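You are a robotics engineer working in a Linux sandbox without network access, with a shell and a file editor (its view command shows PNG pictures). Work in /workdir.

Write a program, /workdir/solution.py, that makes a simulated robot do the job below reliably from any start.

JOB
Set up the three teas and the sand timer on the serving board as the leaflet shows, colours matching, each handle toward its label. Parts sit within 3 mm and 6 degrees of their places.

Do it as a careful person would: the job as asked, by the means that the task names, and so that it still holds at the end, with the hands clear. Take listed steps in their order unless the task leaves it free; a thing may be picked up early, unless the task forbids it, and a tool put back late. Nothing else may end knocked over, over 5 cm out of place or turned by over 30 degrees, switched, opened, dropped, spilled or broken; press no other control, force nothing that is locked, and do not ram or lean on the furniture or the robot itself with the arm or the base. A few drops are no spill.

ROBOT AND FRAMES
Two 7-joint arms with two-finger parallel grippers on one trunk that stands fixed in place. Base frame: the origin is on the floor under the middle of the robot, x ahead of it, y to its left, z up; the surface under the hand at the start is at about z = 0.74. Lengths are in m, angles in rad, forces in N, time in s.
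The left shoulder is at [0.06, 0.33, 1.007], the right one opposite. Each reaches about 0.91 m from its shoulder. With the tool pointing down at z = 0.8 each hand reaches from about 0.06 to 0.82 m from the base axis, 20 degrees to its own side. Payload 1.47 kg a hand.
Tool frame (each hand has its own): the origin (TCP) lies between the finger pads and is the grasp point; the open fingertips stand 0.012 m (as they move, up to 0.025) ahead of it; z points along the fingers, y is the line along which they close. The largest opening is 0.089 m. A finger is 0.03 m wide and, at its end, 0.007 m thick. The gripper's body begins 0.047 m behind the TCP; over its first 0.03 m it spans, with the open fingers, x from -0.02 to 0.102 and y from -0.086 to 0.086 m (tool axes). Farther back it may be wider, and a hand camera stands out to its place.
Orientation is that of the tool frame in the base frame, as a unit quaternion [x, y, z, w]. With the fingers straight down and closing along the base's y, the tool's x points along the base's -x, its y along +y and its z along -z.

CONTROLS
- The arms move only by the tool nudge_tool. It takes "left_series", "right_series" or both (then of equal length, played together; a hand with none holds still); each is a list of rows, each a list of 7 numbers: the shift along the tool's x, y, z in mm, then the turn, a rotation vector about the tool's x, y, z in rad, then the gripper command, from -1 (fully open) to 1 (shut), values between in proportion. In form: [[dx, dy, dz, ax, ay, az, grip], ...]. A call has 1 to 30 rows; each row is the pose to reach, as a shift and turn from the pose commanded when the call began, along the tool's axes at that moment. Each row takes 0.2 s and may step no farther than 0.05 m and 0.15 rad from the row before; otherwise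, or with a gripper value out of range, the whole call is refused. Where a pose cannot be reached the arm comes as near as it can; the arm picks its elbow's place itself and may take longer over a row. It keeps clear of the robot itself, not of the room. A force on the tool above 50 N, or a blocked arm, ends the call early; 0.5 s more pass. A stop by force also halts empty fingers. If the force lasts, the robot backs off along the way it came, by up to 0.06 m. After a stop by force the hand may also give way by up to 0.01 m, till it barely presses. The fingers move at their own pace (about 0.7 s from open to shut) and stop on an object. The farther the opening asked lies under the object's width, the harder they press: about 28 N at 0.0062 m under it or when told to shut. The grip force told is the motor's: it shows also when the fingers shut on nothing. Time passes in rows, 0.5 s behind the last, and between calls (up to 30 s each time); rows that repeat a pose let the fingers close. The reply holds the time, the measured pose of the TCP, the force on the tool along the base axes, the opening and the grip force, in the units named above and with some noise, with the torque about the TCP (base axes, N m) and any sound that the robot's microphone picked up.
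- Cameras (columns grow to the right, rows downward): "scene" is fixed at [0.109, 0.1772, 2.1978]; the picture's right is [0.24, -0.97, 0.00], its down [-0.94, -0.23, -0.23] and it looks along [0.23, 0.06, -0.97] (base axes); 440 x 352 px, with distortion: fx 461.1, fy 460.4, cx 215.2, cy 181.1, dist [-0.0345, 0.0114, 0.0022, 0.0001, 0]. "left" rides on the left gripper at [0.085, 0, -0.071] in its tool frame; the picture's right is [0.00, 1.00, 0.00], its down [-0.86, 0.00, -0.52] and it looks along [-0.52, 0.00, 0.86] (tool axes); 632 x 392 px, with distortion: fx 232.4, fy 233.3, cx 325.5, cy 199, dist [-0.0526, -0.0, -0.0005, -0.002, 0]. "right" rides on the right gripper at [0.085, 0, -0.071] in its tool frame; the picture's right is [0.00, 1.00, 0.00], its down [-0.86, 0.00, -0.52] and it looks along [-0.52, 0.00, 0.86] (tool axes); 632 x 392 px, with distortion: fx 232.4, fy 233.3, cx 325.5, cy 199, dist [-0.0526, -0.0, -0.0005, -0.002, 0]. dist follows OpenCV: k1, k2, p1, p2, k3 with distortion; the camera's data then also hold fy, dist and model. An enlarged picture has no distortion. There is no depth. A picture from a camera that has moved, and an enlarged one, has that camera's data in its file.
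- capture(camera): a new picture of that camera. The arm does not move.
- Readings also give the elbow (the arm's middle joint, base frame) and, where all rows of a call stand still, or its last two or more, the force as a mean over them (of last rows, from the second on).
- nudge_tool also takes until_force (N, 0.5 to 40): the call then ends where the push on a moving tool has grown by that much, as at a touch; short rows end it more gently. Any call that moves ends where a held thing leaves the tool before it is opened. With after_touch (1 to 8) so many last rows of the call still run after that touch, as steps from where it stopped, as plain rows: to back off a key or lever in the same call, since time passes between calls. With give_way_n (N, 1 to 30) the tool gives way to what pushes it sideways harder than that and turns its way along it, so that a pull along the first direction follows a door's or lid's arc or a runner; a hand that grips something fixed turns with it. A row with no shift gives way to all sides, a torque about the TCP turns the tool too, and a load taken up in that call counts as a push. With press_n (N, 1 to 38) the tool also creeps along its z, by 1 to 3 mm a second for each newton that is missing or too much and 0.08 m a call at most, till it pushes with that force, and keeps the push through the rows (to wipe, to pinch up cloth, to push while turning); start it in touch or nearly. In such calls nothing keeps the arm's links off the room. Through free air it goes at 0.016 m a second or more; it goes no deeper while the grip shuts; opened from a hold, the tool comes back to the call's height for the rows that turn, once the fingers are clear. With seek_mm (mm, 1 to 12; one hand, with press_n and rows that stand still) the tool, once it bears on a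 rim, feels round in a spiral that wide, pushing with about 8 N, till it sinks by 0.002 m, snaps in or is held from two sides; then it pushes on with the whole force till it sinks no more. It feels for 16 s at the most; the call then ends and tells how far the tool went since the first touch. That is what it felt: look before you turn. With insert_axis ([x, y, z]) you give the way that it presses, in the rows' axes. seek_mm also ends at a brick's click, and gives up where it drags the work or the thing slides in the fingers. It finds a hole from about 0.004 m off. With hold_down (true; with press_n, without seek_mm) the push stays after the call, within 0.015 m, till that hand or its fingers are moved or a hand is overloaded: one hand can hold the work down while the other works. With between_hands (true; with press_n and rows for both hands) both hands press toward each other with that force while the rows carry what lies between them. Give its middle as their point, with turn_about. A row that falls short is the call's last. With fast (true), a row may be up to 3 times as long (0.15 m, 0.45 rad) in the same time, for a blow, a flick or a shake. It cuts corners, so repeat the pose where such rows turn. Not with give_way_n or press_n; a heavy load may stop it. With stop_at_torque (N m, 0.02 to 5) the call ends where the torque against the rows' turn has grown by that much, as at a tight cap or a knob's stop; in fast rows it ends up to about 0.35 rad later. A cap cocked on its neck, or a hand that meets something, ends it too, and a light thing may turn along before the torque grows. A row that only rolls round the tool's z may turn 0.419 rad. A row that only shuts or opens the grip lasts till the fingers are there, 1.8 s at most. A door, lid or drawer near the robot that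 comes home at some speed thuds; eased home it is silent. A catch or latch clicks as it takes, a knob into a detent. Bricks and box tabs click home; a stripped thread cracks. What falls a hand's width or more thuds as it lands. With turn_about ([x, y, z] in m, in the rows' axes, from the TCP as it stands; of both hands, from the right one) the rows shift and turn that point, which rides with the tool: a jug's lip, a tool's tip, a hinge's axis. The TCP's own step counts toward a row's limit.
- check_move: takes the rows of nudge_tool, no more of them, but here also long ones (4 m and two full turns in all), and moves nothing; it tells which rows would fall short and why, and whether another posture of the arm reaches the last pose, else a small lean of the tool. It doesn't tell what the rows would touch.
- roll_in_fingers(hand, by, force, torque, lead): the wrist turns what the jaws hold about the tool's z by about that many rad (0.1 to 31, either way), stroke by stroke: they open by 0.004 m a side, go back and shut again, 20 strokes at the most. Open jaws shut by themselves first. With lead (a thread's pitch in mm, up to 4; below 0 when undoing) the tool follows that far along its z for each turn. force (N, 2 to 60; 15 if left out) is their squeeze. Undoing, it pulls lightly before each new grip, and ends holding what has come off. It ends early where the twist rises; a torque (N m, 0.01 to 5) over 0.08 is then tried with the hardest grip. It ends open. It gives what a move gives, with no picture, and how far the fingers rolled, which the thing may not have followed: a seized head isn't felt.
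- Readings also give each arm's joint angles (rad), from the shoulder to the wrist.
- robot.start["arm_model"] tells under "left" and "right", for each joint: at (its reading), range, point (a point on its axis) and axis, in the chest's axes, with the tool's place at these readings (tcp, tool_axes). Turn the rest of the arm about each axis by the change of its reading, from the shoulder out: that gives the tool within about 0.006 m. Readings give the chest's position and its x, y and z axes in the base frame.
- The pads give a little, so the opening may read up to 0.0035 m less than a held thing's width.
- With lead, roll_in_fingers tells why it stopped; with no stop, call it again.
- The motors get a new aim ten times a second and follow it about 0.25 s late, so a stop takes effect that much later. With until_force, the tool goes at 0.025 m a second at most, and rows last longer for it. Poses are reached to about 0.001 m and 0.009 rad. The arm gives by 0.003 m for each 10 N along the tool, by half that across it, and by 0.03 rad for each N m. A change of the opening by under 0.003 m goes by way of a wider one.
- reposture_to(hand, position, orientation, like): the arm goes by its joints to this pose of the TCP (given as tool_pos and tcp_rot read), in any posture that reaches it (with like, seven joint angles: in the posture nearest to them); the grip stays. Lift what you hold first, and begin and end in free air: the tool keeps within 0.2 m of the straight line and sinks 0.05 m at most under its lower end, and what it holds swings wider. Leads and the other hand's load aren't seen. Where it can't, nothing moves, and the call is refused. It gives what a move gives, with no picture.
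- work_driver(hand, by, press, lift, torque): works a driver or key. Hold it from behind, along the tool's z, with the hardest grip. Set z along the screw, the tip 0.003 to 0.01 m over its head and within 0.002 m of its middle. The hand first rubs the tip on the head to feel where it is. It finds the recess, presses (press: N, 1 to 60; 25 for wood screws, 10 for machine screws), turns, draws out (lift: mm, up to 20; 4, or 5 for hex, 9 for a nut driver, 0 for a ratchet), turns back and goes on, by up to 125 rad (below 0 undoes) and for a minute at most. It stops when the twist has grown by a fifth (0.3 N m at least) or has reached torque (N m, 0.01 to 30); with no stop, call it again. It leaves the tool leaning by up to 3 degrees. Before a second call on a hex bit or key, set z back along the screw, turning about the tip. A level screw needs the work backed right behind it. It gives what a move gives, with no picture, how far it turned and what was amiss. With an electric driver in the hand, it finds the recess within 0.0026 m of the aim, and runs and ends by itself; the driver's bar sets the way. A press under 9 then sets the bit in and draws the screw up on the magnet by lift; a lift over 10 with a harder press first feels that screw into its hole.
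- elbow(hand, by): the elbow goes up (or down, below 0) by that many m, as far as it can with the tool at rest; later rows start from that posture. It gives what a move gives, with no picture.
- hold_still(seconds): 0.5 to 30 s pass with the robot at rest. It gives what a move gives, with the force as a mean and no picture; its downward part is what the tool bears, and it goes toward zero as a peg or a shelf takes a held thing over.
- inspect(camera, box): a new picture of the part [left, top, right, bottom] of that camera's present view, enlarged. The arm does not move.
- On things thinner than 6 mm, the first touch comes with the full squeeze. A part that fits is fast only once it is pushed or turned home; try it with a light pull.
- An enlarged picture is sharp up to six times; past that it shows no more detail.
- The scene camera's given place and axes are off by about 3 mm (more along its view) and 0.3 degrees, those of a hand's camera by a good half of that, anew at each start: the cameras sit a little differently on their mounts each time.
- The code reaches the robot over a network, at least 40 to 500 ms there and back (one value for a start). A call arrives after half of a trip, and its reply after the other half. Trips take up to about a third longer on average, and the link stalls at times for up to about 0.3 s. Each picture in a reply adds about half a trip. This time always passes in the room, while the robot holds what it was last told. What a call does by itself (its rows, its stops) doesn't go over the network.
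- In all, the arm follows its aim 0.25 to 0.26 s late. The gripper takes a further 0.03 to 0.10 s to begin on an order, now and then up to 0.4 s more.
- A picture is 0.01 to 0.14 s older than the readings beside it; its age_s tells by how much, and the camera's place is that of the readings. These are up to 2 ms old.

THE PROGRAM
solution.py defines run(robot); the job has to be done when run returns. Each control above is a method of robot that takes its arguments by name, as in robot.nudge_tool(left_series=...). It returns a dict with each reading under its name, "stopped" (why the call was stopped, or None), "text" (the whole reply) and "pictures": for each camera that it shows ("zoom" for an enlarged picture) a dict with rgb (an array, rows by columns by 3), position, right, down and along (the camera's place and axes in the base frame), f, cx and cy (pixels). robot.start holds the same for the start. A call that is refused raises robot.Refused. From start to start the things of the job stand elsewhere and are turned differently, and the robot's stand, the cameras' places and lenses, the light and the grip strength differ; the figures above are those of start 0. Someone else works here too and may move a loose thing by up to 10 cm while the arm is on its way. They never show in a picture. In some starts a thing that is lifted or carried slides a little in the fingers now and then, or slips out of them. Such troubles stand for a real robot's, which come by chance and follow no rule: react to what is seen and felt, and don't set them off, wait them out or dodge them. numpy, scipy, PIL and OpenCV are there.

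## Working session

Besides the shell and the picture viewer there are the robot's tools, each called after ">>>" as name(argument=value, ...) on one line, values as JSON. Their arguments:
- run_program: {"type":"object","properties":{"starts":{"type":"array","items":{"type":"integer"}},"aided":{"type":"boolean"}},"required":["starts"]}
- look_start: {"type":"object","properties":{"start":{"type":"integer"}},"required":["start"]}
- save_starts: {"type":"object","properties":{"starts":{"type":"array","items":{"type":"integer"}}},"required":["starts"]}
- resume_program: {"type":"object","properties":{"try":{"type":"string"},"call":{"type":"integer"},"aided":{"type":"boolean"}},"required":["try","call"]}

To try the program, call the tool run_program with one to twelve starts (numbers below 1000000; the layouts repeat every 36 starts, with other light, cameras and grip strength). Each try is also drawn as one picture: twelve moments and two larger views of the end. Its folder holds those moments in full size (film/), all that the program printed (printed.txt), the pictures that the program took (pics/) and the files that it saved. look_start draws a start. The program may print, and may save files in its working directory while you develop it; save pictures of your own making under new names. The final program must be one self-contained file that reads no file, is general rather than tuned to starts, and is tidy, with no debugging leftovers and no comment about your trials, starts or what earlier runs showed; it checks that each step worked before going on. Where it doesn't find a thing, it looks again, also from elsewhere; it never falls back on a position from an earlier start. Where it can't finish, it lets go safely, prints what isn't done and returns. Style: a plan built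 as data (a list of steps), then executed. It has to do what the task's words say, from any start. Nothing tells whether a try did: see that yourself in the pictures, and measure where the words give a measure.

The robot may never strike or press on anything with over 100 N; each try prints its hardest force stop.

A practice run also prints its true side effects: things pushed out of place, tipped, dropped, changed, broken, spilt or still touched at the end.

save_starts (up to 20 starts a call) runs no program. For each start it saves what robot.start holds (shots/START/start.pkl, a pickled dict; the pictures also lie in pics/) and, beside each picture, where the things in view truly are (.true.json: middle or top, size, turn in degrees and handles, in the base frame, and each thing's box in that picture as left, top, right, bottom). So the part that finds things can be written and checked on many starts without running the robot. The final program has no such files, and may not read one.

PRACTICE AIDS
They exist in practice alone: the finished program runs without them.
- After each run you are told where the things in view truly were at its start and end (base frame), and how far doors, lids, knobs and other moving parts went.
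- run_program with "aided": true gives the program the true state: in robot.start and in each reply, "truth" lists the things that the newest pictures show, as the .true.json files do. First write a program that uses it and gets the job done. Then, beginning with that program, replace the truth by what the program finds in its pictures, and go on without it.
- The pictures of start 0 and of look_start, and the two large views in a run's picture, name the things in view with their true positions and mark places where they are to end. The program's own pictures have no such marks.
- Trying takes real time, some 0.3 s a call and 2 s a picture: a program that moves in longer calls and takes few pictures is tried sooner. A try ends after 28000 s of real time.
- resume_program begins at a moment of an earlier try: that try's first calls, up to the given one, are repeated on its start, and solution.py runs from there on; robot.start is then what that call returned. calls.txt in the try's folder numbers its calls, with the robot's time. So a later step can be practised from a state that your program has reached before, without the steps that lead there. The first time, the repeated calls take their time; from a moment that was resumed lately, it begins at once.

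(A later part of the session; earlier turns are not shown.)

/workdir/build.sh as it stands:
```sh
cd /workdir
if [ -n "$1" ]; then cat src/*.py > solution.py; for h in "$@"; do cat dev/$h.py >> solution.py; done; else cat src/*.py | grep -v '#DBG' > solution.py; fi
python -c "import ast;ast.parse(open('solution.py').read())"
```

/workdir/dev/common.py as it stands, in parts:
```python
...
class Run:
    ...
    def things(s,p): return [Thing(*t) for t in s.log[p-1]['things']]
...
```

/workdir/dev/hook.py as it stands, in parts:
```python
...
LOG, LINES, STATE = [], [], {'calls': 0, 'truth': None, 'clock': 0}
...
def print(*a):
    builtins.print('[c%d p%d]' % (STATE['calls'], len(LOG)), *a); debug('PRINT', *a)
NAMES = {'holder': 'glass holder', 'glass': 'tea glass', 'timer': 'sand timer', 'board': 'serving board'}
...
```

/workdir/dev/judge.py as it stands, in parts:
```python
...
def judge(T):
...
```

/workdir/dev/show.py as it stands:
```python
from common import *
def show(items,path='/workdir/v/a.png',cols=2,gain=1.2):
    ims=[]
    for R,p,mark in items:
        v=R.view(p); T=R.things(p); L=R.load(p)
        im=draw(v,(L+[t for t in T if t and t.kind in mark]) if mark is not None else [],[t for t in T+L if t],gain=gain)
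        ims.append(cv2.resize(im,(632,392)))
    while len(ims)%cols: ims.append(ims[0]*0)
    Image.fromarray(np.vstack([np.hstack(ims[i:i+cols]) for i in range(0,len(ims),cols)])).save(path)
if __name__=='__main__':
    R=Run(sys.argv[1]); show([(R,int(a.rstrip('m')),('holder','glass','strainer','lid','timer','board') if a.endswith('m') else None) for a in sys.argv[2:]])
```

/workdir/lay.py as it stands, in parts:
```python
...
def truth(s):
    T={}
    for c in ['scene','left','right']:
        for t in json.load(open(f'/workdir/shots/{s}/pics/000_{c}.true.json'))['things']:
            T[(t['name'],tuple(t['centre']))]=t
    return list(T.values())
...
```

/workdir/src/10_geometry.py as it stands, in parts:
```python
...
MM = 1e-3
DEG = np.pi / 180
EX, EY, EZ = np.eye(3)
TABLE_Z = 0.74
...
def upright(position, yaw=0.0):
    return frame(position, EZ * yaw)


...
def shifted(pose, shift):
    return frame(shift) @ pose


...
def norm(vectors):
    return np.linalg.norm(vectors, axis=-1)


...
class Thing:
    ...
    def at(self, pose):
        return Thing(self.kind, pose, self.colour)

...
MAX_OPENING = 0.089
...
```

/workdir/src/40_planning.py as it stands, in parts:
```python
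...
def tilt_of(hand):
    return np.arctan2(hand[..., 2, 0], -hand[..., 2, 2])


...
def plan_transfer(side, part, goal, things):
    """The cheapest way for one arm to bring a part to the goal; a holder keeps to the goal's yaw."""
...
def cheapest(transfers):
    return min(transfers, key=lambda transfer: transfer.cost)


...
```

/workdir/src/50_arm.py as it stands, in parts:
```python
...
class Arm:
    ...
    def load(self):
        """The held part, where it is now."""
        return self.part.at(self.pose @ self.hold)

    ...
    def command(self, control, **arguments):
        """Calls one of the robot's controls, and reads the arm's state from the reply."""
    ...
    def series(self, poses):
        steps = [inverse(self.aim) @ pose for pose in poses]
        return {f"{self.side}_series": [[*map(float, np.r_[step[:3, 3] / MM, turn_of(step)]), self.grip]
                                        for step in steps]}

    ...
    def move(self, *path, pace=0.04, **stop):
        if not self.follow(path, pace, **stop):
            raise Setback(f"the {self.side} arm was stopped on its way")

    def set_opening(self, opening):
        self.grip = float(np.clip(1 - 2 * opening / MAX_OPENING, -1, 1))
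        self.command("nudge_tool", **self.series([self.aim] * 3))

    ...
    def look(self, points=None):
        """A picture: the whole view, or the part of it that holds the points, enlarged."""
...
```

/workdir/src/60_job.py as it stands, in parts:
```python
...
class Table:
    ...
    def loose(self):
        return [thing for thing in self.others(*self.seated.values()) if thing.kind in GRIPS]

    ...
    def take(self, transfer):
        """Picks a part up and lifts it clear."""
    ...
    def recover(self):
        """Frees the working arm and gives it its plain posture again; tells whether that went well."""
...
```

>>> run_program(starts=[38,39,43,47,50,51,54,55,57,59,60,61], aided=true)

```text
start 38: the program ran to its end; ended at 940 s after 584 calls; force stops 0; side effects: none; picture: runs/017_start38/film.png
truly, at the start (base frame, m): serving board middle [0.55, 0.167, 0.75], turned -90.0 degrees; glass holder middle [0.377, 0.439, 0.772], turned 133.0 degrees; tea glass middle [0.729, 0.51, 0.789], turned 120.0 degrees; black strainer middle [0.407, 0.07, 0.769], turned -98.0 degrees; black strainer lid middle [0.597, 0.431, 0.753], turned 138.0 degrees; glass holder middle [0.52, 0.557, 0.772], turned 6.0 degrees; tea glass middle [0.702, 0.037, 0.789], turned 49.0 degrees; green strainer middle [0.397, 0.327, 0.769], turned 89.0 degrees; green strainer lid middle [0.321, 0.123, 0.753], turned -79.0 degrees; glass holder middle [0.521, -0.154, 0.772], turned -8.0 degrees; tea glass middle [0.428, -0.268, 0.789], turned 83.0 degrees; pink strainer middle [0.674, -0.091, 0.769], turned 55.0 degrees; pink strainer lid middle [0.698, 0.253, 0.753], turned 91.0 degrees; sand timer middle [0.358, -0.098, 0.778], turned -47.0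 degrees
truly, at the end (base frame, m): serving board middle [0.55, 0.167, 0.75], turned -90.0 degrees; glass holder middle [0.55, 0.291, 0.784], turned -90.0 degrees; tea glass middle [0.565, 0.292, 0.817], turned 100.0 degrees; black strainer middle [0.566, 0.292, 0.85], turned -58.0 degrees; black strainer lid middle [0.567, 0.292, 0.886], turned 43.0 degrees; glass holder middle [0.552, 0.197, 0.784], turned -90.0 degrees; tea glass middle [0.567, 0.198, 0.817], turned 19.0 degrees; green strainer middle [0.568, 0.197, 0.85], turned 58.0 degrees; green strainer lid middle [0.568, 0.197, 0.886], turned -49.0 degrees; glass holder middle [0.553, 0.102, 0.784], turned -90.0 degrees; tea glass middle [0.567, 0.102, 0.817], turned 113.0 degrees; pink strainer middle [0.567, 0.102, 0.85], turned 76.0 degrees; pink strainer lid middle [0.566, 0.102, 0.886], turned 112.0 degrees; sand timer middle [0.568, 0.024, 0.79], turned -56.0 degrees
[c203 p34] holder on ring 3: the holder does not sit right
[c446 p80] black lid on ring 1: the black lid slipped out of the fingers

start 39: the program ran to its end; ended at 859 s after 480 calls; force stops 0; side effects: none; picture: runs/017_start39/film.png
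truly, at the start (base frame, m): serving board middle [0.55, 0.201, 0.75], turned -89.0 degrees; glass holder middle [0.697, 0.363, 0.772], turned -90.0 degrees; tea glass middle [0.678, 0.192, 0.789], turned 82.0 degrees; black strainer middle [0.589, -0.106, 0.769], turned 81.0 degrees; black strainer lid middle [0.384, 0.086, 0.753], turned 95.0 degrees; glass holder middle [0.49, 0.49, 0.772], turned -163.0 degrees; tea glass middle [0.698, -0.112, 0.789], turned -127.0 degrees; green strainer middle [0.613, 0.452, 0.769], turned -66.0 degrees; green strainer lid middle [0.316, -0.064, 0.753], turned 175.0 degrees; glass holder middle [0.677, 0.039, 0.772], turned 3.0 degrees; tea glass middle [0.407, -0.051, 0.789], turned -74.0 degrees; pink strainer middle [0.423, 0.17, 0.769], turned 80.0 degrees; pink strainer lid middle [0.342, 0.272, 0.753], turned 80.0 degrees; sand timer middle [0.489, -0.174, 0.778], turned 83.0 degrees
truly, at the end (base frame, m): serving board middle [0.55, 0.201, 0.75], turned -89.0 degrees; glass holder middle [0.55, 0.326, 0.784], turned -90.0 degrees; tea glass middle [0.567, 0.231, 0.817], turned 52.0 degrees; black strainer middle [0.566, 0.327, 0.85], turned 121.0 degrees; black strainer lid middle [0.566, 0.326, 0.886], turned 136.0 degrees; glass holder middle [0.552, 0.136, 0.784], turned -89.0 degrees; tea glass middle [0.568, 0.137, 0.817], turned -106.0 degrees; green strainer middle [0.567, 0.231, 0.85], turned -106.0 degrees; green strainer lid middle [0.567, 0.231, 0.886], turned -134.0 degrees; glass holder middle [0.551, 0.231, 0.784], turned -90.0 degrees; tea glass middle [0.566, 0.326, 0.817], turned -24.0 degrees; pink strainer middle [0.568, 0.136, 0.85], turned 91.0 degrees; pink strainer lid middle [0.568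, 0.136, 0.886], turned 71.0 degrees; sand timer middle [0.569, 0.057, 0.79], turned 63.0 degrees

start 43: the program ran to its end; ended at 722 s after 460 calls; force stops 0; side effects: none; picture: runs/017_start43/film.png
truly, at the start (base frame, m): serving board middle [0.527, 0.203, 0.75], turned -94.0 degrees; glass holder middle [0.528, 0.486, 0.772], turned -84.0 degrees; tea glass middle [0.669, 0.571, 0.789], turned -10.0 degrees; black strainer middle [0.372, -0.089, 0.769], turned -163.0 degrees; black strainer lid middle [0.442, 0.596, 0.753], turned 0.0 degrees; glass holder middle [0.433, 0.691, 0.772], turned -52.0 degrees; tea glass middle [0.678, 0.033, 0.789], turned 117.0 degrees; green strainer middle [0.364, 0.47, 0.769], turned 178.0 degrees; green strainer lid middle [0.402, -0.192, 0.753], turned 87.0 degrees; glass holder middle [0.62, -0.218, 0.772], turned 15.0 degrees; tea glass middle [0.575, -0.05, 0.789], turned 65.0 degrees; pink strainer middle [0.687, 0.189, 0.769], turned -156.0 degrees; pink strainer lid middle [0.36, 0.049, 0.753], turned -124.0 degrees; sand timer middle [0.332, 0.215, 0.778], turned -41.0 degrees
truly, at the end (base frame, m): serving board middle [0.527, 0.203, 0.75], turned -94.0 degrees; glass holder middle [0.529, 0.233, 0.784], turned -94.0 degrees; tea glass middle [0.552, 0.327, 0.817], turned -34.0 degrees; black strainer middle [0.553, 0.327, 0.85], turned -118.0 degrees; black strainer lid middle [0.553, 0.327, 0.886], turned -34.0 degrees; glass holder middle [0.537, 0.328, 0.784], turned -95.0 degrees; tea glass middle [0.539, 0.137, 0.817], turned 93.0 degrees; green strainer middle [0.546, 0.233, 0.85], turned 124.0 degrees; green strainer lid middle [0.546, 0.232, 0.886], turned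 133.0 degrees; glass holder middle [0.523, 0.138, 0.784], turned -94.0 degrees; tea glass middle [0.545, 0.232, 0.817], turned 60.0 degrees; pink strainer middle [0.539, 0.138, 0.85], turned -170.0 degrees; pink strainer lid middle [0.539, 0.138, 0.886], turned -108.0 degrees; sand timer middle [0.532, 0.059, 0.79], turned -95.0 degrees

start 47: the program ran to its end; ended at 786 s after 505 calls; force stops 0; side effects: none; picture: runs/017_start47/film.png
truly, at the start (base frame, m): serving board middle [0.555, 0.15, 0.75], turned -90.0 degrees; glass holder middle [0.428, 0.266, 0.772], turned -6.0 degrees; tea glass middle [0.774, 0.527, 0.789], turned -44.0 degrees; black strainer middle [0.684, 0.041, 0.769], turned -120.0 degrees; black strainer lid middle [0.361, 0.367, 0.753], turned 175.0 degrees; glass holder middle [0.394, 0.538, 0.772], turned -140.0 degrees; tea glass middle [0.382, -0.046, 0.789], turned 31.0 degrees; green strainer middle [0.676, 0.327, 0.769], turned -6.0 degrees; green strainer lid middle [0.391, 0.051, 0.753], turned 11.0 degrees; glass holder middle [0.606, -0.11, 0.772], turned -108.0 degrees; tea glass middle [0.485, -0.164, 0.789], turned 36.0 degrees; pink strainer middle [0.359, -0.158, 0.769], turned 12.0 degrees; pink strainer lid middle [0.415, 0.158, 0.753], turned -92.0 degrees; sand timer middle [0.548, -0.301, 0.778], turned 14.0 degrees
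truly, at the end (base frame, m): serving board middle [0.555, 0.15, 0.75], turned -90.0 degrees; glass holder middle [0.556, 0.18, 0.784], turned -90.0 degrees; tea glass middle [0.571, 0.086, 0.817], turned -114.0 degrees; black strainer middle [0.571, 0.275, 0.85], turned -110.0 degrees; black strainer lid middle [0.571, 0.275, 0.886], turned 155.0 degrees; glass holder middle [0.555, 0.275, 0.784], turned -90.0 degrees; tea glass middle [0.571, 0.275, 0.817], turned 72.0 degrees; green strainer middle [0.571, 0.18, 0.85], turned -36.0 degrees; green strainer lid middle [0.571, 0.18, 0.886], turned 32.0 degrees; glass holder middle [0.556, 0.085, 0.784], turned -90.0 degrees; tea glass middle [0.571, 0.18, 0.817], turned 46.0 degrees; pink strainer middle [0.571, 0.086, 0.85], turned 43.0 degrees; pink strainer lid middle [0.57, 0.086, 0.886], turned -92.0 degrees; sand timer middle [0.571, 0.006, 0.79], turned -46.0 degrees

start 50: the program ran to its end; ended at 790 s after 527 calls; force stops 0; side effects: none; picture: runs/017_start50/film.png
truly, at the start (base frame, m): serving board middle [0.618, 0.111, 0.75], turned -87.0 degrees; glass holder middle [0.74, 0.389, 0.772], turned 159.0 degrees; tea glass middle [0.665, 0.547, 0.789], turned -111.0 degrees; black strainer middle [0.438, -0.157, 0.769], turned -148.0 degrees; black strainer lid middle [0.751, 0.271, 0.753], turned 84.0 degrees; glass holder middle [0.552, 0.449, 0.772], turned -160.0 degrees; tea glass middle [0.575, -0.248, 0.789], turned -179.0 degrees; green strainer middle [0.434, 0.455, 0.769], turned -54.0 degrees; green strainer lid middle [0.381, 0.2, 0.753], turned 174.0 degrees; glass holder middle [0.752, -0.186, 0.772], turned -8.0 degrees; tea glass middle [0.751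, -0.006, 0.789], turned -96.0 degrees; pink strainer middle [0.469, 0.055, 0.769], turned 124.0 degrees; pink strainer lid middle [0.459, 0.247, 0.753], turned 90.0 degrees; sand timer middle [0.467, -0.06, 0.778], turned 42.0 degrees
truly, at the end (base frame, m): serving board middle [0.618, 0.111, 0.75], turned -87.0 degrees; glass holder middle [0.618, 0.14, 0.784], turned -87.0 degrees; tea glass middle [0.628, 0.236, 0.817], turned -137.0 degrees; black strainer middle [0.628, 0.236, 0.85], turned -105.0 degrees; black strainer lid middle [0.628, 0.236, 0.886], turned 107.0 degrees; glass holder middle [0.613, 0.236, 0.784], turned -87.0 degrees; tea glass middle [0.639, 0.047, 0.817], turned -156.0 degrees; green strainer middle [0.634, 0.142, 0.85], turned -101.0 degrees; green strainer lid middle [0.633, 0.141, 0.886], turned 177.0 degrees; glass holder middle [0.623, 0.045, 0.784], turned -86.0 degrees; tea glass middle [0.633, 0.142, 0.817], turned -83.0 degrees; pink strainer middle [0.638, 0.047, 0.85], turned 127.0 degrees; pink strainer lid middle [0.638, 0.046, 0.886], turned 73.0 degrees; sand timer middle [0.642, -0.032, 0.79], turned -45.0 degrees
[c193 p34] holder on ring 3: the holder does not sit right

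start 51: the program ran to its end; ended at 887 s after 527 calls; force stops 0; side effects: none; picture: runs/017_start51/film.png
truly, at the start (base frame, m): serving board middle [0.609, 0.079, 0.75], turned -92.0 degrees; glass holder middle [0.542, 0.593, 0.772], turned 129.0 degrees; tea glass middle [0.403, 0.388, 0.789], turned -132.0 degrees; black strainer middle [0.464, 0.166, 0.769], turned 148.0 degrees; black strainer lid middle [0.735, 0.357, 0.753], turned -154.0 degrees; glass holder middle [0.717, 0.529, 0.772], turned 71.0 degrees; tea glass middle [0.433, -0.307, 0.789], turned -14.0 degrees; green strainer middle [0.54, 0.453, 0.769], turned 177.0 degrees; green strainer lid middle [0.473, -0.025, 0.753], turned -40.0 degrees; glass holder middle [0.713, -0.264, 0.772], turned -108.0 degrees; tea glass middle [0.602, -0.324, 0.789], turned -130.0 degrees; pink strainer middle [0.793, -0.143, 0.769], turned 26.0 degrees; pink strainer lid middle [0.419, -0.143, 0.753], turned -20.0 degrees; sand timer middle [0.657, -0.151, 0.778], turned -178.0 degrees
truly, at the end (base frame, m): serving board middle [0.609, 0.079, 0.75], turned -92.0 degrees; glass holder middle [0.61, 0.108, 0.784], turned -91.0 degrees; tea glass middle [0.629, 0.204, 0.817], turned -153.0 degrees; black strainer middle [0.63, 0.204, 0.85], turned 155.0 degrees; black strainer lid middle [0.63, 0.204, 0.886], turned 175.0 degrees; glass holder middle [0.614, 0.204, 0.784], turned -92.0 degrees; tea glass middle [0.623, 0.014, 0.817], turned 14.0 degrees; green strainer middle [0.626, 0.107, 0.85], turned 134.0 degrees; green strainer lid middle [0.626, 0.107, 0.886], turned -22.0 degrees; glass holder middle [0.608, 0.014, 0.784], turned -92.0 degrees; tea glass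 middle [0.625, 0.107, 0.817], turned -91.0 degrees; pink strainer middle [0.623, 0.014, 0.85], turned 54.0 degrees; pink strainer lid middle [0.623, 0.014, 0.886], turned -2.0 degrees; sand timer middle [0.621, -0.065, 0.79], turned 100.0 degrees

start 54: the program ran to its end; ended at 912 s after 590 calls; force stops 0; side effects: none; picture: runs/017_start54/film.png
truly, at the start (base frame, m): serving board middle [0.505, 0.15, 0.75], turned -90.0 degrees; glass holder middle [0.553, 0.64, 0.772], turned 23.0 degrees; tea glass middle [0.378, 0.519, 0.789], turned -98.0 degrees; black strainer middle [0.504, -0.294, 0.769], turned -153.0 degrees; black strainer lid middle [0.64, 0.215, 0.753], turned 147.0 degrees; glass holder middle [0.552, 0.509, 0.772], turned 70.0 degrees; tea glass middle [0.647, 0.016, 0.789], turned 16.0 degrees; green strainer middle [0.313, 0.351, 0.769], turned -3.0 degrees; green strainer lid middle [0.31, -0.147, 0.753], turned -55.0 degrees; glass holder middle [0.41, -0.302, 0.772], turned 2.0 degrees; tea glass middle [0.416, -0.143, 0.789], turned -124.0 degrees; pink strainer middle [0.524, -0.094, 0.769], turned -26.0 degrees; pink strainer lid middle [0.331, 0.208, 0.753], turned 177.0 degrees; sand timer middle [0.387, -0.001, 0.778], turned -114.0 degrees
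truly, at the end (base frame, m): serving board middle [0.505, 0.15, 0.75], turned -90.0 degrees; glass holder middle [0.505, 0.085, 0.784], turned -90.0 degrees; tea glass middle [0.521, 0.274, 0.817], turned -138.0 degrees; black strainer middle [0.522, 0.274, 0.85], turned -114.0 degrees; black strainer lid middle [0.522, 0.274, 0.886], turned 177.0 degrees; glass holder middle [0.506, 0.275, 0.784], turned -91.0 degrees; tea glass middle [0.521, 0.085, 0.817], turned -4.0 degrees; green strainer middle [0.521, 0.18, 0.85], turned -34.0 degrees; green strainer lid middle [0.521, 0.181, 0.886], turned -15.0 degrees; glass holder middle [0.506, 0.181, 0.784], turned -90.0 degrees; tea glass middle [0.521, 0.18, 0.817], turned -114.0 degrees; pink strainer middle [0.521, 0.085, 0.85], turned 11.0 degrees; pink strainer lid middle [0.522, 0.085, 0.886], turned 157.0 degrees; sand timer middle [0.522, 0.007, 0.79], turned -124.0 degrees
[c281 p47] glass on ring 2: the pink strainer is not where it was
[c407 p73] pink strainer on ring 3: the right arm was stopped on its way

start 55: the program ran to its end; ended at 852 s after 499 calls; force stops 0; side effects: none; picture: runs/017_start55/film.png
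truly, at the start (base frame, m): serving board middle [0.605, 0.1, 0.75], turned -90.0 degrees; glass holder middle [0.565, 0.589, 0.772], turned 100.0 degrees; tea glass middle [0.457, 0.283, 0.789], turned 35.0 degrees; black strainer middle [0.592, -0.198, 0.769], turned 15.0 degrees; black strainer lid middle [0.425, 0.412, 0.753], turned -39.0 degrees; glass holder middle [0.63, 0.417, 0.772], turned -17.0 degrees; tea glass middle [0.725, -0.022, 0.789], turned 175.0 degrees; green strainer middle [0.732, 0.169, 0.769], turned -84.0 degrees; green strainer lid middle [0.462, -0.223, 0.753], turned -96.0 degrees; glass holder middle [0.706, -0.408, 0.772], turned -162.0 degrees; tea glass middle [0.484, -0.092, 0.789], turned 106.0 degrees; pink strainer middle [0.519, -0.35, 0.769], turned -125.0 degrees; pink strainer lid middle [0.448, 0.17, 0.753], turned -89.0 degrees; sand timer middle [0.768, -0.135, 0.778], turned -56.0 degrees
truly, at the end (base frame, m): serving board middle [0.605, 0.1, 0.75], turned -90.0 degrees; glass holder middle [0.606, 0.13, 0.784], turned -90.0 degrees; tea glass middle [0.621, 0.035, 0.817], turned 4.0 degrees; black strainer middle [0.623, 0.225, 0.85], turned 44.0 degrees; black strainer lid middle [0.623, 0.225, 0.886], turned -59.0 degrees; glass holder middle [0.607, 0.225, 0.784], turned -90.0 degrees; tea glass middle [0.621, 0.13, 0.817], turned -165.0 degrees; green strainer middle [0.622, 0.13, 0.85], turned -105.0 degrees; green strainer lid middle [0.622, 0.13, 0.886], turned -66.0 degrees; glass holder middle [0.606, 0.035, 0.784], turned -90.0 degrees; tea glass middle [0.623, 0.225, 0.817], turned 136.0 degrees; pink strainer middle [0.621, 0.035, 0.85], turned -96.0 degrees; pink strainer lid middle [0.621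, 0.036, 0.886], turned -99.0 degrees; sand timer middle [0.62, -0.043, 0.79], turned -7.0 degrees

start 57: the program ran to its end; ended at 873 s after 548 calls; force stops 0; side effects: none; picture: runs/017_start57/film.png
truly, at the start (base frame, m): serving board middle [0.494, 0.183, 0.75], turned -90.0 degrees; glass holder middle [0.65, 0.219, 0.772], turned 162.0 degrees; tea glass middle [0.61, 0.466, 0.789], turned -84.0 degrees; black strainer middle [0.63, 0.02, 0.769], turned -143.0 degrees; black strainer lid middle [0.318, 0.31, 0.753], turned -113.0 degrees; glass holder middle [0.402, 0.552, 0.772], turned 90.0 degrees; tea glass middle [0.456, -0.139, 0.789], turned -33.0 degrees; green strainer middle [0.429, 0.442, 0.769], turned -11.0 degrees; green strainer lid middle [0.314, 0.068, 0.753], turned 5.0 degrees; glass holder middle [0.589, -0.092, 0.772], turned 89.0 degrees; tea glass middle [0.497, -0.287, 0.789], turned 110.0 degrees; pink strainer middle [0.36, -0.066, 0.769], turned 88.0 degrees; pink strainer lid middle [0.352, 0.17, 0.753], turned -127.0 degrees; sand timer middle [0.709, -0.19, 0.778], turned 179.0 degrees
truly, at the end (base frame, m): serving board middle [0.494, 0.183, 0.75], turned -90.0 degrees; glass holder middle [0.496, 0.308, 0.784], turned -89.0 degrees; tea glass middle [0.51, 0.213, 0.817], turned -135.0 degrees; black strainer middle [0.511, 0.308, 0.85], turned -113.0 degrees; black strainer lid middle [0.512, 0.309, 0.886], turned -94.0 degrees; glass holder middle [0.495, 0.213, 0.784], turned -90.0 degrees; tea glass middle [0.511, 0.308, 0.817], turned 16.0 degrees; green strainer middle [0.511, 0.213, 0.85], turned -61.0 degrees; green strainer lid middle [0.512, 0.213, 0.886], turned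 45.0 degrees; glass holder middle [0.494, 0.118, 0.784], turned -90.0 degrees; tea glass middle [0.509, 0.118, 0.817], turned 150.0 degrees; pink strainer middle [0.51, 0.118, 0.85], turned 96.0 degrees; pink strainer lid middle [0.51, 0.118, 0.886], turned -147.0 degrees; sand timer middle [0.51, 0.04, 0.79], turned 89.0 degrees

start 59: the program ran to its end; ended at 1002 s after 561 calls; force stops 0; side effects: none; picture: runs/017_start59/film.png
truly, at the start (base frame, m): serving board middle [0.655, 0.05, 0.75], turned -90.0 degrees; glass holder middle [0.85, 0.336, 0.772], turned 154.0 degrees; tea glass middle [0.693, 0.343, 0.789], turned 49.0 degrees; black strainer middle [0.572, -0.219, 0.769], turned 51.0 degrees; black strainer lid middle [0.401, -0.001, 0.753], turned 149.0 degrees; glass holder middle [0.531, 0.514, 0.772], turned 1.0 degrees; tea glass middle [0.785, 0.023, 0.789], turned -148.0 degrees; green strainer middle [0.505, 0.264, 0.769], turned 126.0 degrees; green strainer lid middle [0.519, 0.03, 0.753], turned 53.0 degrees; glass holder middle [0.712, -0.328, 0.772], turned -19.0 degrees; tea glass middle [0.613, -0.433, 0.789], turned -109.0 degrees; pink strainer middle [0.472, -0.196, 0.769], turned 45.0 degrees; pink strainer lid middle [0.463, 0.167, 0.753], turned 49.0 degrees; sand timer middle [0.784, -0.166, 0.778], turned -173.0 degrees
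truly, at the end (base frame, m): serving board middle [0.655, 0.05, 0.75], turned -90.0 degrees; glass holder middle [0.656, 0.079, 0.784], turned -90.0 degrees; tea glass middle [0.672, 0.175, 0.817], turned 39.0 degrees; black strainer middle [0.672, 0.175, 0.85], turned 92.0 degrees; black strainer lid middle [0.672, 0.176, 0.886], turned 179.0 degrees; glass holder middle [0.656, 0.174, 0.784], turned -90.0 degrees; tea glass middle [0.672, 0.079, 0.817], turned 172.0 degrees; green strainer middle [0.672, 0.08, 0.85], turned 105.0 degrees; green strainer lid middle [0.672, 0.08, 0.886], turned 63.0 degrees; glass holder middle [0.657, -0.015, 0.784], turned -90.0 degrees; tea glass middle [0.671, -0.015, 0.817], turned -69.0 degrees; pink strainer middle [0.671, -0.014, 0.85], turned 55.0 degrees; pink strainer lid middle [0.67, -0.014, 0.886], turned 29.0 degrees; sand timer middle [0.671, -0.094, 0.79], turned -124.0 degrees

start 60: the program ran to its end; ended at 936 s after 598 calls; force stops 0; side effects: none; picture: runs/017_start60/film.png
truly, at the start (base frame, m): serving board middle [0.61, 0.182, 0.75], turned -78.0 degrees; glass holder middle [0.684, 0.54, 0.772], turned 20.0 degrees; tea glass middle [0.797, 0.612, 0.789], turned 33.0 degrees; black strainer middle [0.613, -0.269, 0.769], turned -89.0 degrees; black strainer lid middle [0.439, 0.181, 0.753], turned 155.0 degrees; glass holder middle [0.473, 0.582, 0.772], turned 128.0 degrees; tea glass middle [0.721, -0.103, 0.789], turned 0.0 degrees; green strainer middle [0.412, 0.337, 0.769], turned -34.0 degrees; green strainer lid middle [0.414, -0.146, 0.753], turned -53.0 degrees; glass holder middle [0.811, -0.236, 0.772], turned -56.0 degrees; tea glass middle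 [0.464, -0.25, 0.789], turned 31.0 degrees; pink strainer middle [0.523, -0.119, 0.769], turned -168.0 degrees; pink strainer lid middle [0.452, 0.448, 0.753], turned 141.0 degrees; sand timer middle [0.394, 0.08, 0.778], turned 104.0 degrees
truly, at the end (base frame, m): serving board middle [0.61, 0.182, 0.75], turned -78.0 degrees; glass holder middle [0.585, 0.305, 0.784], turned -78.0 degrees; tea glass middle [0.621, 0.213, 0.817], turned -36.0 degrees; black strainer middle [0.601, 0.309, 0.85], turned -7.0 degrees; black strainer lid middle [0.601, 0.309, 0.886], turned 177.0 degrees; glass holder middle [0.606, 0.212, 0.784], turned -80.0 degrees; tea glass middle [0.639, 0.123, 0.817], turned 32.0 degrees; green strainer middle [0.621, 0.215, 0.85], turned -43.0 degrees; green strainer lid middle [0.622, 0.214, 0.886], turned -12.0 degrees; glass holder middle [0.624, 0.12, 0.784], turned -78.0 degrees; tea glass middle [0.601, 0.308, 0.817], turned 93.0 degrees; pink strainer middle [0.639, 0.123, 0.85], turned -146.0 degrees; pink strainer lid middle [0.639, 0.122, 0.886], turned 103.0 degrees; sand timer middle [0.656, 0.045, 0.79], turned 87.0 degrees
[c433 p75] pink strainer on ring 3: the pink strainer is not where it was

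start 61: the program ran to its end; ended at 946 s after 531 calls; force stops 0; side effects: none; picture: runs/017_start61/film.png
truly, at the start (base frame, m): serving board middle [0.63, 0.038, 0.75], turned 95.0 degrees; glass holder middle [0.398, 0.296, 0.772], turned 97.0 degrees; tea glass middle [0.446, 0.376, 0.789], turned 0.0 degrees; black strainer middle [0.413, -0.235, 0.769], turned 57.0 degrees; black strainer lid middle [0.535, 0.283, 0.753], turned 139.0 degrees; glass holder middle [0.682, 0.37, 0.772], turned 46.0 degrees; tea glass middle [0.65, -0.272, 0.789], turned 161.0 degrees; green strainer middle [0.596, 0.494, 0.769], turned 11.0 degrees; green strainer lid middle [0.428, 0.147, 0.753], turned -92.0 degrees; glass holder middle [0.544, -0.204, 0.772], turned 88.0 degrees; tea glass middle [0.545, -0.322, 0.789], turned 63.0 degrees; pink strainer middle [0.49, -0.111, 0.769], turned 28.0 degrees; pink strainer lid middle [0.495, -0.009, 0.753], turned 100.0 degrees; sand timer middle [0.396, 0.064, 0.778], turned 166.0 degrees
truly, at the end (base frame, m): serving board middle [0.63, 0.038, 0.75], turned 95.0 degrees; glass holder middle [0.624, 0.103, 0.784], turned 94.0 degrees; tea glass middle [0.609, 0.102, 0.817], turned -46.0 degrees; black strainer middle [0.625, -0.087, 0.85], turned 62.0 degrees; black strainer lid middle [0.626, -0.087, 0.886], turned 144.0 degrees; glass holder middle [0.633, 0.008, 0.784], turned 95.0 degrees; tea glass middle [0.618, 0.007, 0.817], turned -152.0 degrees; green strainer middle [0.618, 0.006, 0.85], turned -35.0 degrees; green strainer lid middle [0.619, 0.007, 0.886], turned -107.0 degrees; glass holder middle [0.641, -0.086, 0.784], turned 95.0 degrees; tea glass middle [0.626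, -0.087, 0.817], turned 88.0 degrees; pink strainer middle [0.608, 0.102, 0.85], turned 53.0 degrees; pink strainer lid middle [0.608, 0.102, 0.886], turned 135.0 degrees; sand timer middle [0.603, 0.18, 0.79], turned -89.0 degrees
[c232 p43] glass on ring 2: the glass is not where it was
```

```bash
cd /workdir
python dev/judge.py 017_; python dev/summ.py 017_start38 017_start50 017_start54 017_start60 017_start61 | grep -v '^ *$' | cut -c1-330
```

```text
017_start38 n=13 worst 2.3 mm, 0 deg 
017_start39 n=13 worst 2.3 mm, 1 deg ['black strainer 2.3 z0.850']
017_start43 n=13 worst 1.5 mm, 1 deg 
017_start47 n=13 worst 1.4 mm, 0 deg 
017_start50 n=13 worst 1.6 mm, 1 deg 
017_start51 n=13 worst 1.8 mm, 1 deg 
017_start54 n=13 worst 1.4 mm, 1 deg 
017_start55 n=13 worst 2.0 mm, 0 deg 
017_start57 n=13 worst 2.2 mm, 1 deg 
017_start59 n=13 worst 1.4 mm, 0 deg 
017_start60 n=13 worst 2.7 mm, 2 deg ['tea glass 2.3 z0.817', 'green strainer lid 2.7 z0.886']
017_start61 n=13 worst 2.3 mm, 1 deg ['green strainer lid 2.3 z0.886']
== 017_start38
c95 p16 holder 1 left c0.2 t0 h-2/0.55 H(0.2 0.1 0.3) p0 s0.71 H(0.1 0.0 -0.0) p0 s0.65 E(0.0 0.4) T(0.9 0.7 0.1) T(-0.2 -0.7 0.2) S(-0.5 -0.8) 0.2deg
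c168 p28 holder 3 right c0.3 t0 H(-0.2 -0.0 -0.1) p-0 s0.75 H(0.7 -0.0 -0.7) p0 s0.60 h-0/0.20 !T(-0.5 1.2 -0.4) tilt 0 yaw -5.1 E(0.1 1.2) T(-0.1 0.1 0.1) h5/0.43 S(-0.4 -0.2) 5.2deg
     c203 p34 t332 PRINT holder on ring 3: the holder does not sit right
c234 p40 glass 1 left c0.1 t10 H(0.4 0.5 0.4) p0 s0.81 H(0.1 -0.0 -0.1) p0 s0.69 E(-0.7 0.5) T(1.1 -0.4 0.3) T(-0.2 0.2 0.2) S(-1.4 -1.0)
c421 p76 black lid 1 left c0.0 t0 H(-0.1 -0.1 -0.0) p-0 s0.63
     c446 p80 t734 PRINT black lid on ring 1: the black lid slipped out of the fingers
     c454 p82 t743 seek [('lid', 'black')] [0.566 0.292 0.898] [array([0.57, 0.39, 0.74])]
== 017_start50
c158 p28 holder 3 right c0.6 t15 H(0.1 0.2 0.0) p-0 s0.70 H(-0.1 0.0 -0.0) p-0 s0.57 h-6/0.33 !T(0.0 1.2 0.0) tilt 0 yaw -5.4 E(-0.9 0.3) T(-0.3 -0.5 0.2) h6/0.42 S(-0.1 -0.5) 5.6deg
     c193 p34 t293 PRINT holder on ring 3: the holder does not sit right
== 017_start54
c162 p26 holder 2 right c0.7 t5 H(0.2 -0.1 0.1) p0 s0.72 H(-0.3 -0.1 -3.7) p1 s0.64 h4/0.44 !T(0.3 -0.1 0.5) tilt 1 yaw 0.4 E(-0.4 0.0) T(-0.2 0.4 0.5) S(0.0 0.5) 0.2deg
c266 p44 glass 2 left c0.0 t0
     c273 p45 t434 pink strainer moved [ 1.08 -5.01] score 0.07 share 1.00
     c281 p47 t442 seek [('strainer', 'pink')] [ 0.524 -0.094  0.74 ] [array([ 0.61, -0.1 ,  0.74])]
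     c281 p47 t442 PRINT glass on ring 2: the pink strainer is not where it was
left_tool_pos: [0.2962, 0.5797, 1.1499]
left_tcp_rot: [0.991, -0.002, 0.131, -0.002]
left_contact_force: [-0.3, 0.3, -0.3]
left_ft_torque: [0.01, 0.0, -0.03]
left_width: 0.0626
left_finger_force: 0.0
left_joint angles: [-0.75, -0.569, -0.14, 2.087, 0.126, 1.445, -0.883]
left_elbow: [-0.
c389 p71 pink strainer 3 right c0.0 t0
     c407 p73 t639 TEXT ["right joints allow a turn about the tool's z of: [3.491, -3.316]", 'stopped in row 9 (right hand): the held thing left the tool; the commanded pose is now the measured one']
     c407 p73 t639 STOP stopped in row 9 (right hand): the held thing left the tool; the commanded pose is now the measured one 0.015776364897785545 0.006868478156834718 [0.368, 0.471, 0.021, 1.571, -0.005, 1.094, 0.04] clock: 639.1
     c407 p73 t639 PRINT pink strainer on ring 3: the right arm was stopped on its way
     c415 p75 t647 seek [('strainer', 'pink')] [ 0.613 -0.104  0.855] [array([ 0.59, -0.08,  0.74])]
== 017_start60
c221 p36 holder 3 right c0.8 t25 H(-0.1 -0.1 -0.2) p0 s0.70 H(0.1 0.0 0.0) p0 s0.76 E(-0.1 0.8) T(-0.8 -0.2 -0.3) T(0.5 0.8 -0.1) T(0.7 -0.4 2.2) T(-0.2 1.0 0.0) S(0.0 0.8) 0.2deg
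c421 p72 pink strainer 3 left c0.0 t0
     c425 p73 t675 pink strainer moved [1.16 5.34] score 0.03 share 1.00
     c433 p75 t682 seek [('strainer', 'pink')] [ 0.523 -0.119  0.74 ] [array([ 0.49, -0.08,  0.74])]
     c433 p75 t682 PRINT pink strainer on ring 3: the pink strainer is not where it was
c496 p87 green lid 2 left c0.0 t0 H(-0.0 -0.3 0.0) p-0 s0.60 H(0.0 0.1 -0.1) p-0 s0.56 E(-0.8 -0.4) T(-0.9 -0.2 -0.3) T(1.2 -0.5 -0.3) T(0.1 0.9 -0.4) T(1.2 -0.3 -0.3) S(1.3 -1.1)
c554 p99 timer 4 left c0.0 t0 H(-0.1 0.1 0.2) p0 s0.55 H(0.1 -0.1 -0.1) p-0 s0.56 E(0.5 0.3) T(0.2 0.3 5.5) H(-0.4 0.0 -0.1) p-0 s0.55 E(0.2 0.7) T(0.7 -0.1 0.4) S(0.2 0.2)
== 017_start61
c162 p28 holder 3 left c0.4 t5 h4/0.44 H(0.4 -0.2 0.1) p-0 s0.64 H(-0.1 0.0 -0.0) p-0 s0.56 E(-0.3 0.0) T(-0.5 -0.1 0.3) S(-0.4 0.2) 0.2deg
c222 p40 glass 2 right c0.0 t0
     c226 p41 t410 glass moved [-1.79  3.76] score 0.00 share 1.00
     c232 p43 t417 seek [('glass', None)] [ 0.65  -0.271  0.74 ] [array([ 0.71, -0.22,  0.74])]
     c232 p43 t417 PRINT glass on ring 2: the glass is not where it was
c236 p43 glass 2 right c0.0 t5 H(0.4 -0.2 0.1) p-0 s0.81 H(0.1 0.1 0.1) p0 s0.74 E(0.1 -1.7) T(-0.3 -0.1 0.1) S(0.2 0.5)
c264 p49 glass 3 left c0.0 t0 H(-0.1 -0.2 0.4) p0 s0.76 H(-0.1 -0.1 0.1) p-0 s0.69 E(-0.1 -1.6) T(0.0 -0.7 0.4) S(-1.6 -0.3)
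c414 p79 green lid 2 right c0.0 t0 H(-0.3 -0.1 -0.1) p0 s0.66 H(0.0 0.1 -0.2) p-0 s0.57 E(-0.3 -0.1) T(0.7 -0.7 -0.1) T(0.5 0.8 -0.2) T(-1.4 -0.6 -0.2) T(0.9 0.1 -0.1) S(2.1 -0.0)
c454 p85 pink lid 3 left c0.0 t0 H(0.1 -0.3 0.1) p-0 s0.67 H(0.1 0.0 0.0) p-0 s0.61 E(-0.4 0.1) T(-0.6 -0.1 -0.1) S(-1.8 -0.1)
c486 p91 timer 4 left c0.1 t0 H(-0.1 0.6 0.1) p0 s0.50 !T(-0.6 1.3 0.7) tilt 1 H(0.2 -0.1 0.1) p-0 s0.49 !T(-0.2 -0.3 0.6) tilt 1 E(-0.8 0.5) T(-1.2 0.3 0.5) T(1.1 1.2 0.4) T(-0.3 -1.4 0.2) T(0.2 0.4 0.6) S(-1.3 -0.3) !seated(-1.2 -0.7 -0.0) tilt 0
```

```bash
cd /workdir; grep -A14 'c421 p76' runs/017_start38/debug.txt | cut -c1-220; sed -n 428,447p runs/017_start38/calls.txt | tr '\n' ';'; echo; grep -B1 -A12 'c389 p71' runs/017_start54/debug.txt | grep -E '^ ?\[c' | cut -c1-160; cd dev; python - <<'E'
from show import *
R=Run('017_start38'); S=Run('017_start50'); A=('holder','lid')
for p in (79,80,81):
    print(p,[ (t['name'],t['centre'],t['tilt']) for t in R.truth(p) if t['name']=='black strainer lid'], R.log[p-1]['r']['left_width'],R.log[p-1]['r']['left_tool_pos'])
show([(R,33,()),(R,34,A),(S,33,()),(S,34,A),(R,79,()),(R,80,())])
E
```

```text
[c421 p76 t695] black lid on ring 1 left cost 0.0 tilt 0 [0.596 0.431 0.74 ]
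 [c432 p77 t714]       pink lid moved [-0.49  0.45] score 0.80 share 1.00
 [c432 p77 t714]       black lid moved [ 1.23 -0.36] score 0.72 share 1.00
 [c434 p78 t718]       black lid moved [-0.43 -0.26] score 0.66 share 0.90
[c434 p78 t718]       truth pre-grasp est-true [-0.06 -0.16  0.5 ] tilt 0 
[c436 p78 t723]    gripped 0.0148 pose err [-0.14  0.26  0.17]
[c438 p79 t726]    in hand w 0.0148 [-0.08 -0.1  -0.02] pitch -0.2 0.63
[c438 p79 t726]       truth in hand est-true [-0.41 -0.46  0.1 ] tilt 0 
 [c442 p80 t729]       board moved [0.52 0.05] score 0.72 share 0.46
 [c442 p80 t729]       black strainer moved [ 0.27 -0.13] score 0.77 share 0.79
[c446 p80 t734] PRINT black lid on ring 1: the black lid slipped out of the fingers
[c454 p82 t743]    seek [('lid', 'black')] [0.566 0.292 0.898] [array([0.57, 0.39, 0.74])]
[c456 p82 t746] black lid on ring 1 left cost 0.1 tilt 0 [0.565 0.389 0.74 ]
 [c465 p83 t757]       pink lid moved [-0.3  -0.34] score 0.71 share 0.97
 [c465 p83 t757]       black lid moved [-0.205  0.769] score 0.69 share 1.00
428 708.1 s check_move;429 710.6 s nudge_tool;430 710.8 s check_move;431 713.5 s nudge_tool;432 713.7 s capture;433 718.1 s nudge_tool;434 718.3 s inspect;435 721.2 s nudge_tool;436 722.9 s nudge_tool;437 725.7 s nudge_tool;438 725.9 s inspect;439 726.7 s check_move;440 728.2 s nudge_tool;441 729.4 s reposture_to;442 729.6 s inspect;443 730.3 s check_move;444 732.0 s nudge_tool;445 733.3 s reposture_to;446 734.4 s nudge_tool;447 735.7 s nudge_tool;
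[c388 p71 t608]       truth seated est-true [0.6  0.32 0.5 ] tilt 0 
[c389 p71 t610] pink strainer on ring 3 right cost 0.0 tilt 0 [ 0.614 -0.105  0.74 ]
 [c402 p72 t629]       pink strainer moved [-0.883  0.033] score 0.68 share 1.00
 [c404 p73 t632]       pink strainer moved [-0.16 -0.32] score 0.81 share 1.00
[c404 p73 t632]       truth pre-grasp est-true [0.26 0.07 0.5 ] tilt 0 
[c406 p73 t637]    gripped 0.0513 pose err [-0.16  0.03  0.48]
[c407 p73 t639] TEXT ["right joints allow a turn about the tool's z of: [3.491, -3.316]", 'stopped in row 9 (right hand): the held thing left the tool; the comm
[c407 p73 t639] STOP stopped in row 9 (right hand): the held thing left the tool; the commanded pose is now the measured one 0.015776364897785545 0.006868478156
79 [('black strainer lid', [0.598, 0.431, 0.869], 0)] 0.0148 [0.5977, 0.4306, 0.8945]
80 [('black strainer lid', [0.566, 0.389, 0.753], 0)] 0.0 [0.5672, 0.3609, 0.9159]
81 [('black strainer lid', [0.566, 0.389, 0.753], 0)] 0.0 [0.4222, 0.2318, 1.1494]
```

View /workdir/v/a.png

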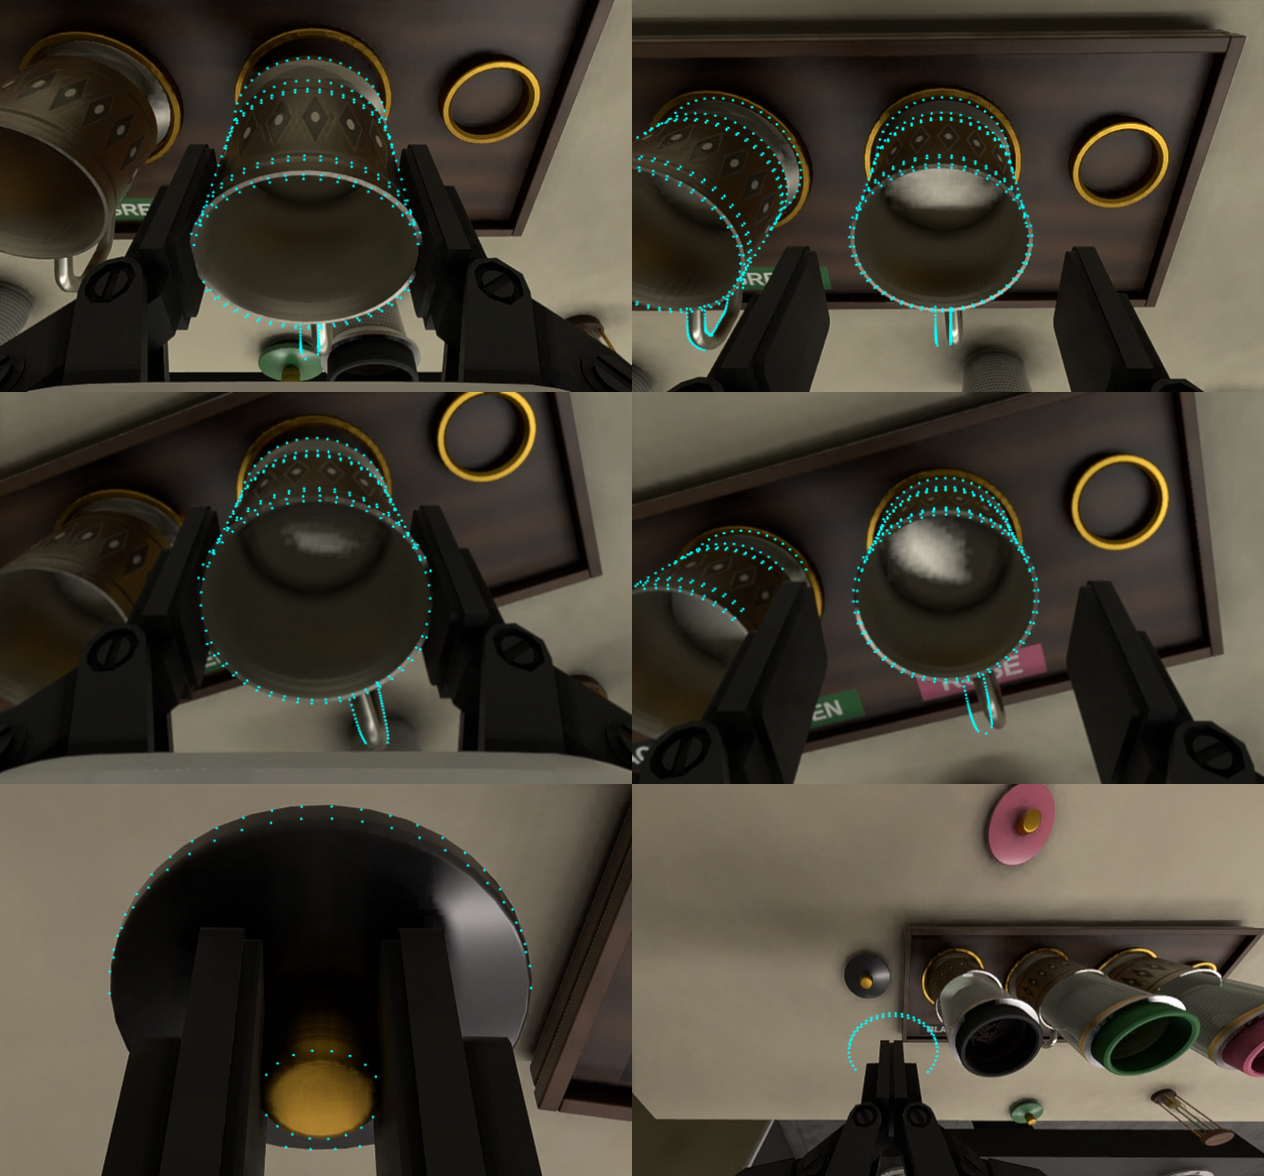

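```bash
cd /workdir; cat > dev/slip.py <<'E'

def run(robot):
    side = 'right'
    for i in range(14):
        r = robot.nudge_tool(**{side + '_series': [[0, 0, -5, 0, 0, 0, 1], [0, 0, -10, 0, 0, 0, 1]]})
        p = robot.capture(camera=side)
        T = p['truth']; T = T['things'] if isinstance(T, dict) else T
        builtins.print(r['clock'], r[side + '_tool_pos'], r[side + '_width'], r['stopped'], [(t['centre'], t['yaw'], t['tilt']) for t in T if t['name'] == 'pink strainer'], [l for l in r['text'].split('\n') if 'ound' in l or 'thud' in l])
E
sh build.sh hook slip
```

```text
(no output)
```

>>> resume_program(try="017_start54", call=406, aided=true)

```text
start 54: the program ran to its end; ended at 652 s after 28 calls; force stops 0; side effects: strainer pink is still touched; picture: runs/018_start54/film.png
truly, at the start (base frame, m): serving board middle [0.505, 0.15, 0.75], turned -90.0 degrees; glass holder middle [0.553, 0.64, 0.772], turned 23.0 degrees; tea glass middle [0.378, 0.519, 0.789], turned -98.0 degrees; black strainer middle [0.504, -0.294, 0.769], turned -153.0 degrees; black strainer lid middle [0.64, 0.215, 0.753], turned 147.0 degrees; glass holder middle [0.552, 0.509, 0.772], turned 70.0 degrees; tea glass middle [0.647, 0.016, 0.789], turned 16.0 degrees; green strainer middle [0.313, 0.351, 0.769], turned -3.0 degrees; green strainer lid middle [0.31, -0.147, 0.753], turned -55.0 degrees; glass holder middle [0.41, -0.302, 0.772], turned 2.0 degrees; tea glass middle [0.416, -0.143, 0.789], turned -124.0 degrees; pink strainer middle [0.524, -0.094, 0.769], turned -26.0 degrees; pink strainer lid middle [0.331, 0.208, 0.753], turned 177.0 degrees; sand timer middle [0.387, -0.001, 0.778], turned -114.0 degrees
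truly, at the end (base frame, m): serving board middle [0.505, 0.15, 0.75], turned -90.0 degrees; glass holder middle [0.505, 0.085, 0.784], turned -90.0 degrees; tea glass middle [0.521, 0.274, 0.817], turned -138.0 degrees; black strainer middle [0.521, 0.275, 0.85], turned -114.0 degrees; black strainer lid middle [0.64, 0.215, 0.753], turned 147.0 degrees; glass holder middle [0.505, 0.275, 0.784], turned -93.0 degrees; tea glass middle [0.521, 0.085, 0.817], turned -4.0 degrees; green strainer middle [0.521, 0.18, 0.85], turned -34.0 degrees; green strainer lid middle [0.31, -0.147, 0.753], turned -55.0 degrees; glass holder middle [0.506, 0.18, 0.784], turned -91.0 degrees; tea glass middle [0.522, 0.18, 0.817], turned -114.0 degrees; pink strainer middle [0.614, -0.104, 0.91], turned -25.0 degrees; pink strainer lid middle [0.331, 0.208, 0.753], turned 177.0 degrees; sand timer middle [0.387, -0.001, 0.778], turned -114.0 degrees; tea leaflet middle [0.807, 0.175, 0.873], turned -90.0 degrees
634.7 [0.6124, -0.1043, 0.8213] 0.0504 None [([0.613, -0.104, 0.778], -25.0, 0)] []
636.0 [0.6126, -0.1046, 0.8323] 0.0504 None [([0.613, -0.104, 0.789], -25.0, 0)] []
637.2 [0.6134, -0.1045, 0.8423] 0.0504 None [([0.614, -0.104, 0.799], -25.0, 0)] []
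638.7 [0.6132, -0.1046, 0.8518] 0.0504 None [([0.614, -0.104, 0.809], -25.0, 0)] []
639.9 [0.6127, -0.1048, 0.8617] 0.0504 None [([0.613, -0.104, 0.818], -25.0, 0)] []
641.2 [0.6124, -0.1051, 0.8716] 0.0504 None [([0.613, -0.105, 0.828], -25.0, 0)] []
642.5 [0.6134, -0.105, 0.8813] 0.0504 None [([0.614, -0.105, 0.838], -25.0, 0)] []
643.8 [0.6127, -0.1054, 0.8923] 0.0504 None [([0.614, -0.105, 0.849], -25.0, 0)] []
645.0 [0.6138, -0.105, 0.9023] 0.0504 None [([0.614, -0.105, 0.859], -25.0, 0)] []
646.3 [0.6142, -0.1059, 0.9116] 0.0504 None [([0.615, -0.106, 0.869], -25.0, 0)] []
647.5 [0.6145, -0.1059, 0.9227] 0.0504 None [([0.615, -0.105, 0.879], -25.0, 0)] []
648.8 [0.6134, -0.1052, 0.9323] 0.0504 None [([0.614, -0.105, 0.889], -25.0, 0)] []
650.0 [0.6129, -0.1056, 0.9421] 0.0504 None [([0.614, -0.105, 0.899], -25.0, 0)] []
651.3 [0.613, -0.1045, 0.9529] 0.0504 None [([0.613, -0.104, 0.91], -25.0, 0)] []
```

```bash
cd /workdir; cat > dev/dropall.py <<'E'

def execute(table, plan):
    rng = np.random.default_rng(1)
    for part in sorted(table.loose(), key=lambda p: ['lid', 'strainer', 'holder', 'timer', 'glass'].index(p.kind)):
        try:
            tr = cheapest(plan_transfer(side, part, part, table.things) for side in table.arms)
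            if tr.cost > 3: continue
            arm = table.take(tr)
            a = rng.uniform(0, 6.28); d = np.array([np.cos(a), np.sin(a), 0]) * .004
            rows = arm.series([shifted(arm.aim, d * i) for i in range(1, 9)])
            for row in rows[arm.side + '_series'][1:]: row[6] = 1 - 2 * (arm.opening + .0045) / MAX_OPENING
            r = arm.command('nudge_tool', **rows); arm.aim = arm.pose
            foot = arm.load.foot; arm.part = None
            arm.set_opening(.089)
            arm.robot.hold_still(seconds=1.5)
            arm.move(shifted(arm.aim, EZ * .06)); v = arm.look()
            T = STATE['truth']; T = T['things'] if isinstance(T, dict) else T
            name = NAMES.get(part.kind) or f"{part.colour} strainer" + (' lid' if part.kind == 'lid' else '')
            T = [t for t in T if t['name'] == name]
            t = min(T, key=lambda t: norm(t['centre'][:2] - foot[:2])) if T else None
            print(part, 'tilt %.0f' % (tilt_of(tr.grasp) / DEG), 'h %.0f' % ((foot[2] - .74) / MM), t and (((t['centre'][:2] - foot[:2]) / MM).round(), t['centre'][2], t['tilt']))
            if t: table.things.append(part.at(upright((*t['centre'][:2], TABLE_Z))))
        except Setback as e:
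            print(part, e); table.recover()
    return []
E
sh build.sh hook dropall
```

```text
(no output)
```

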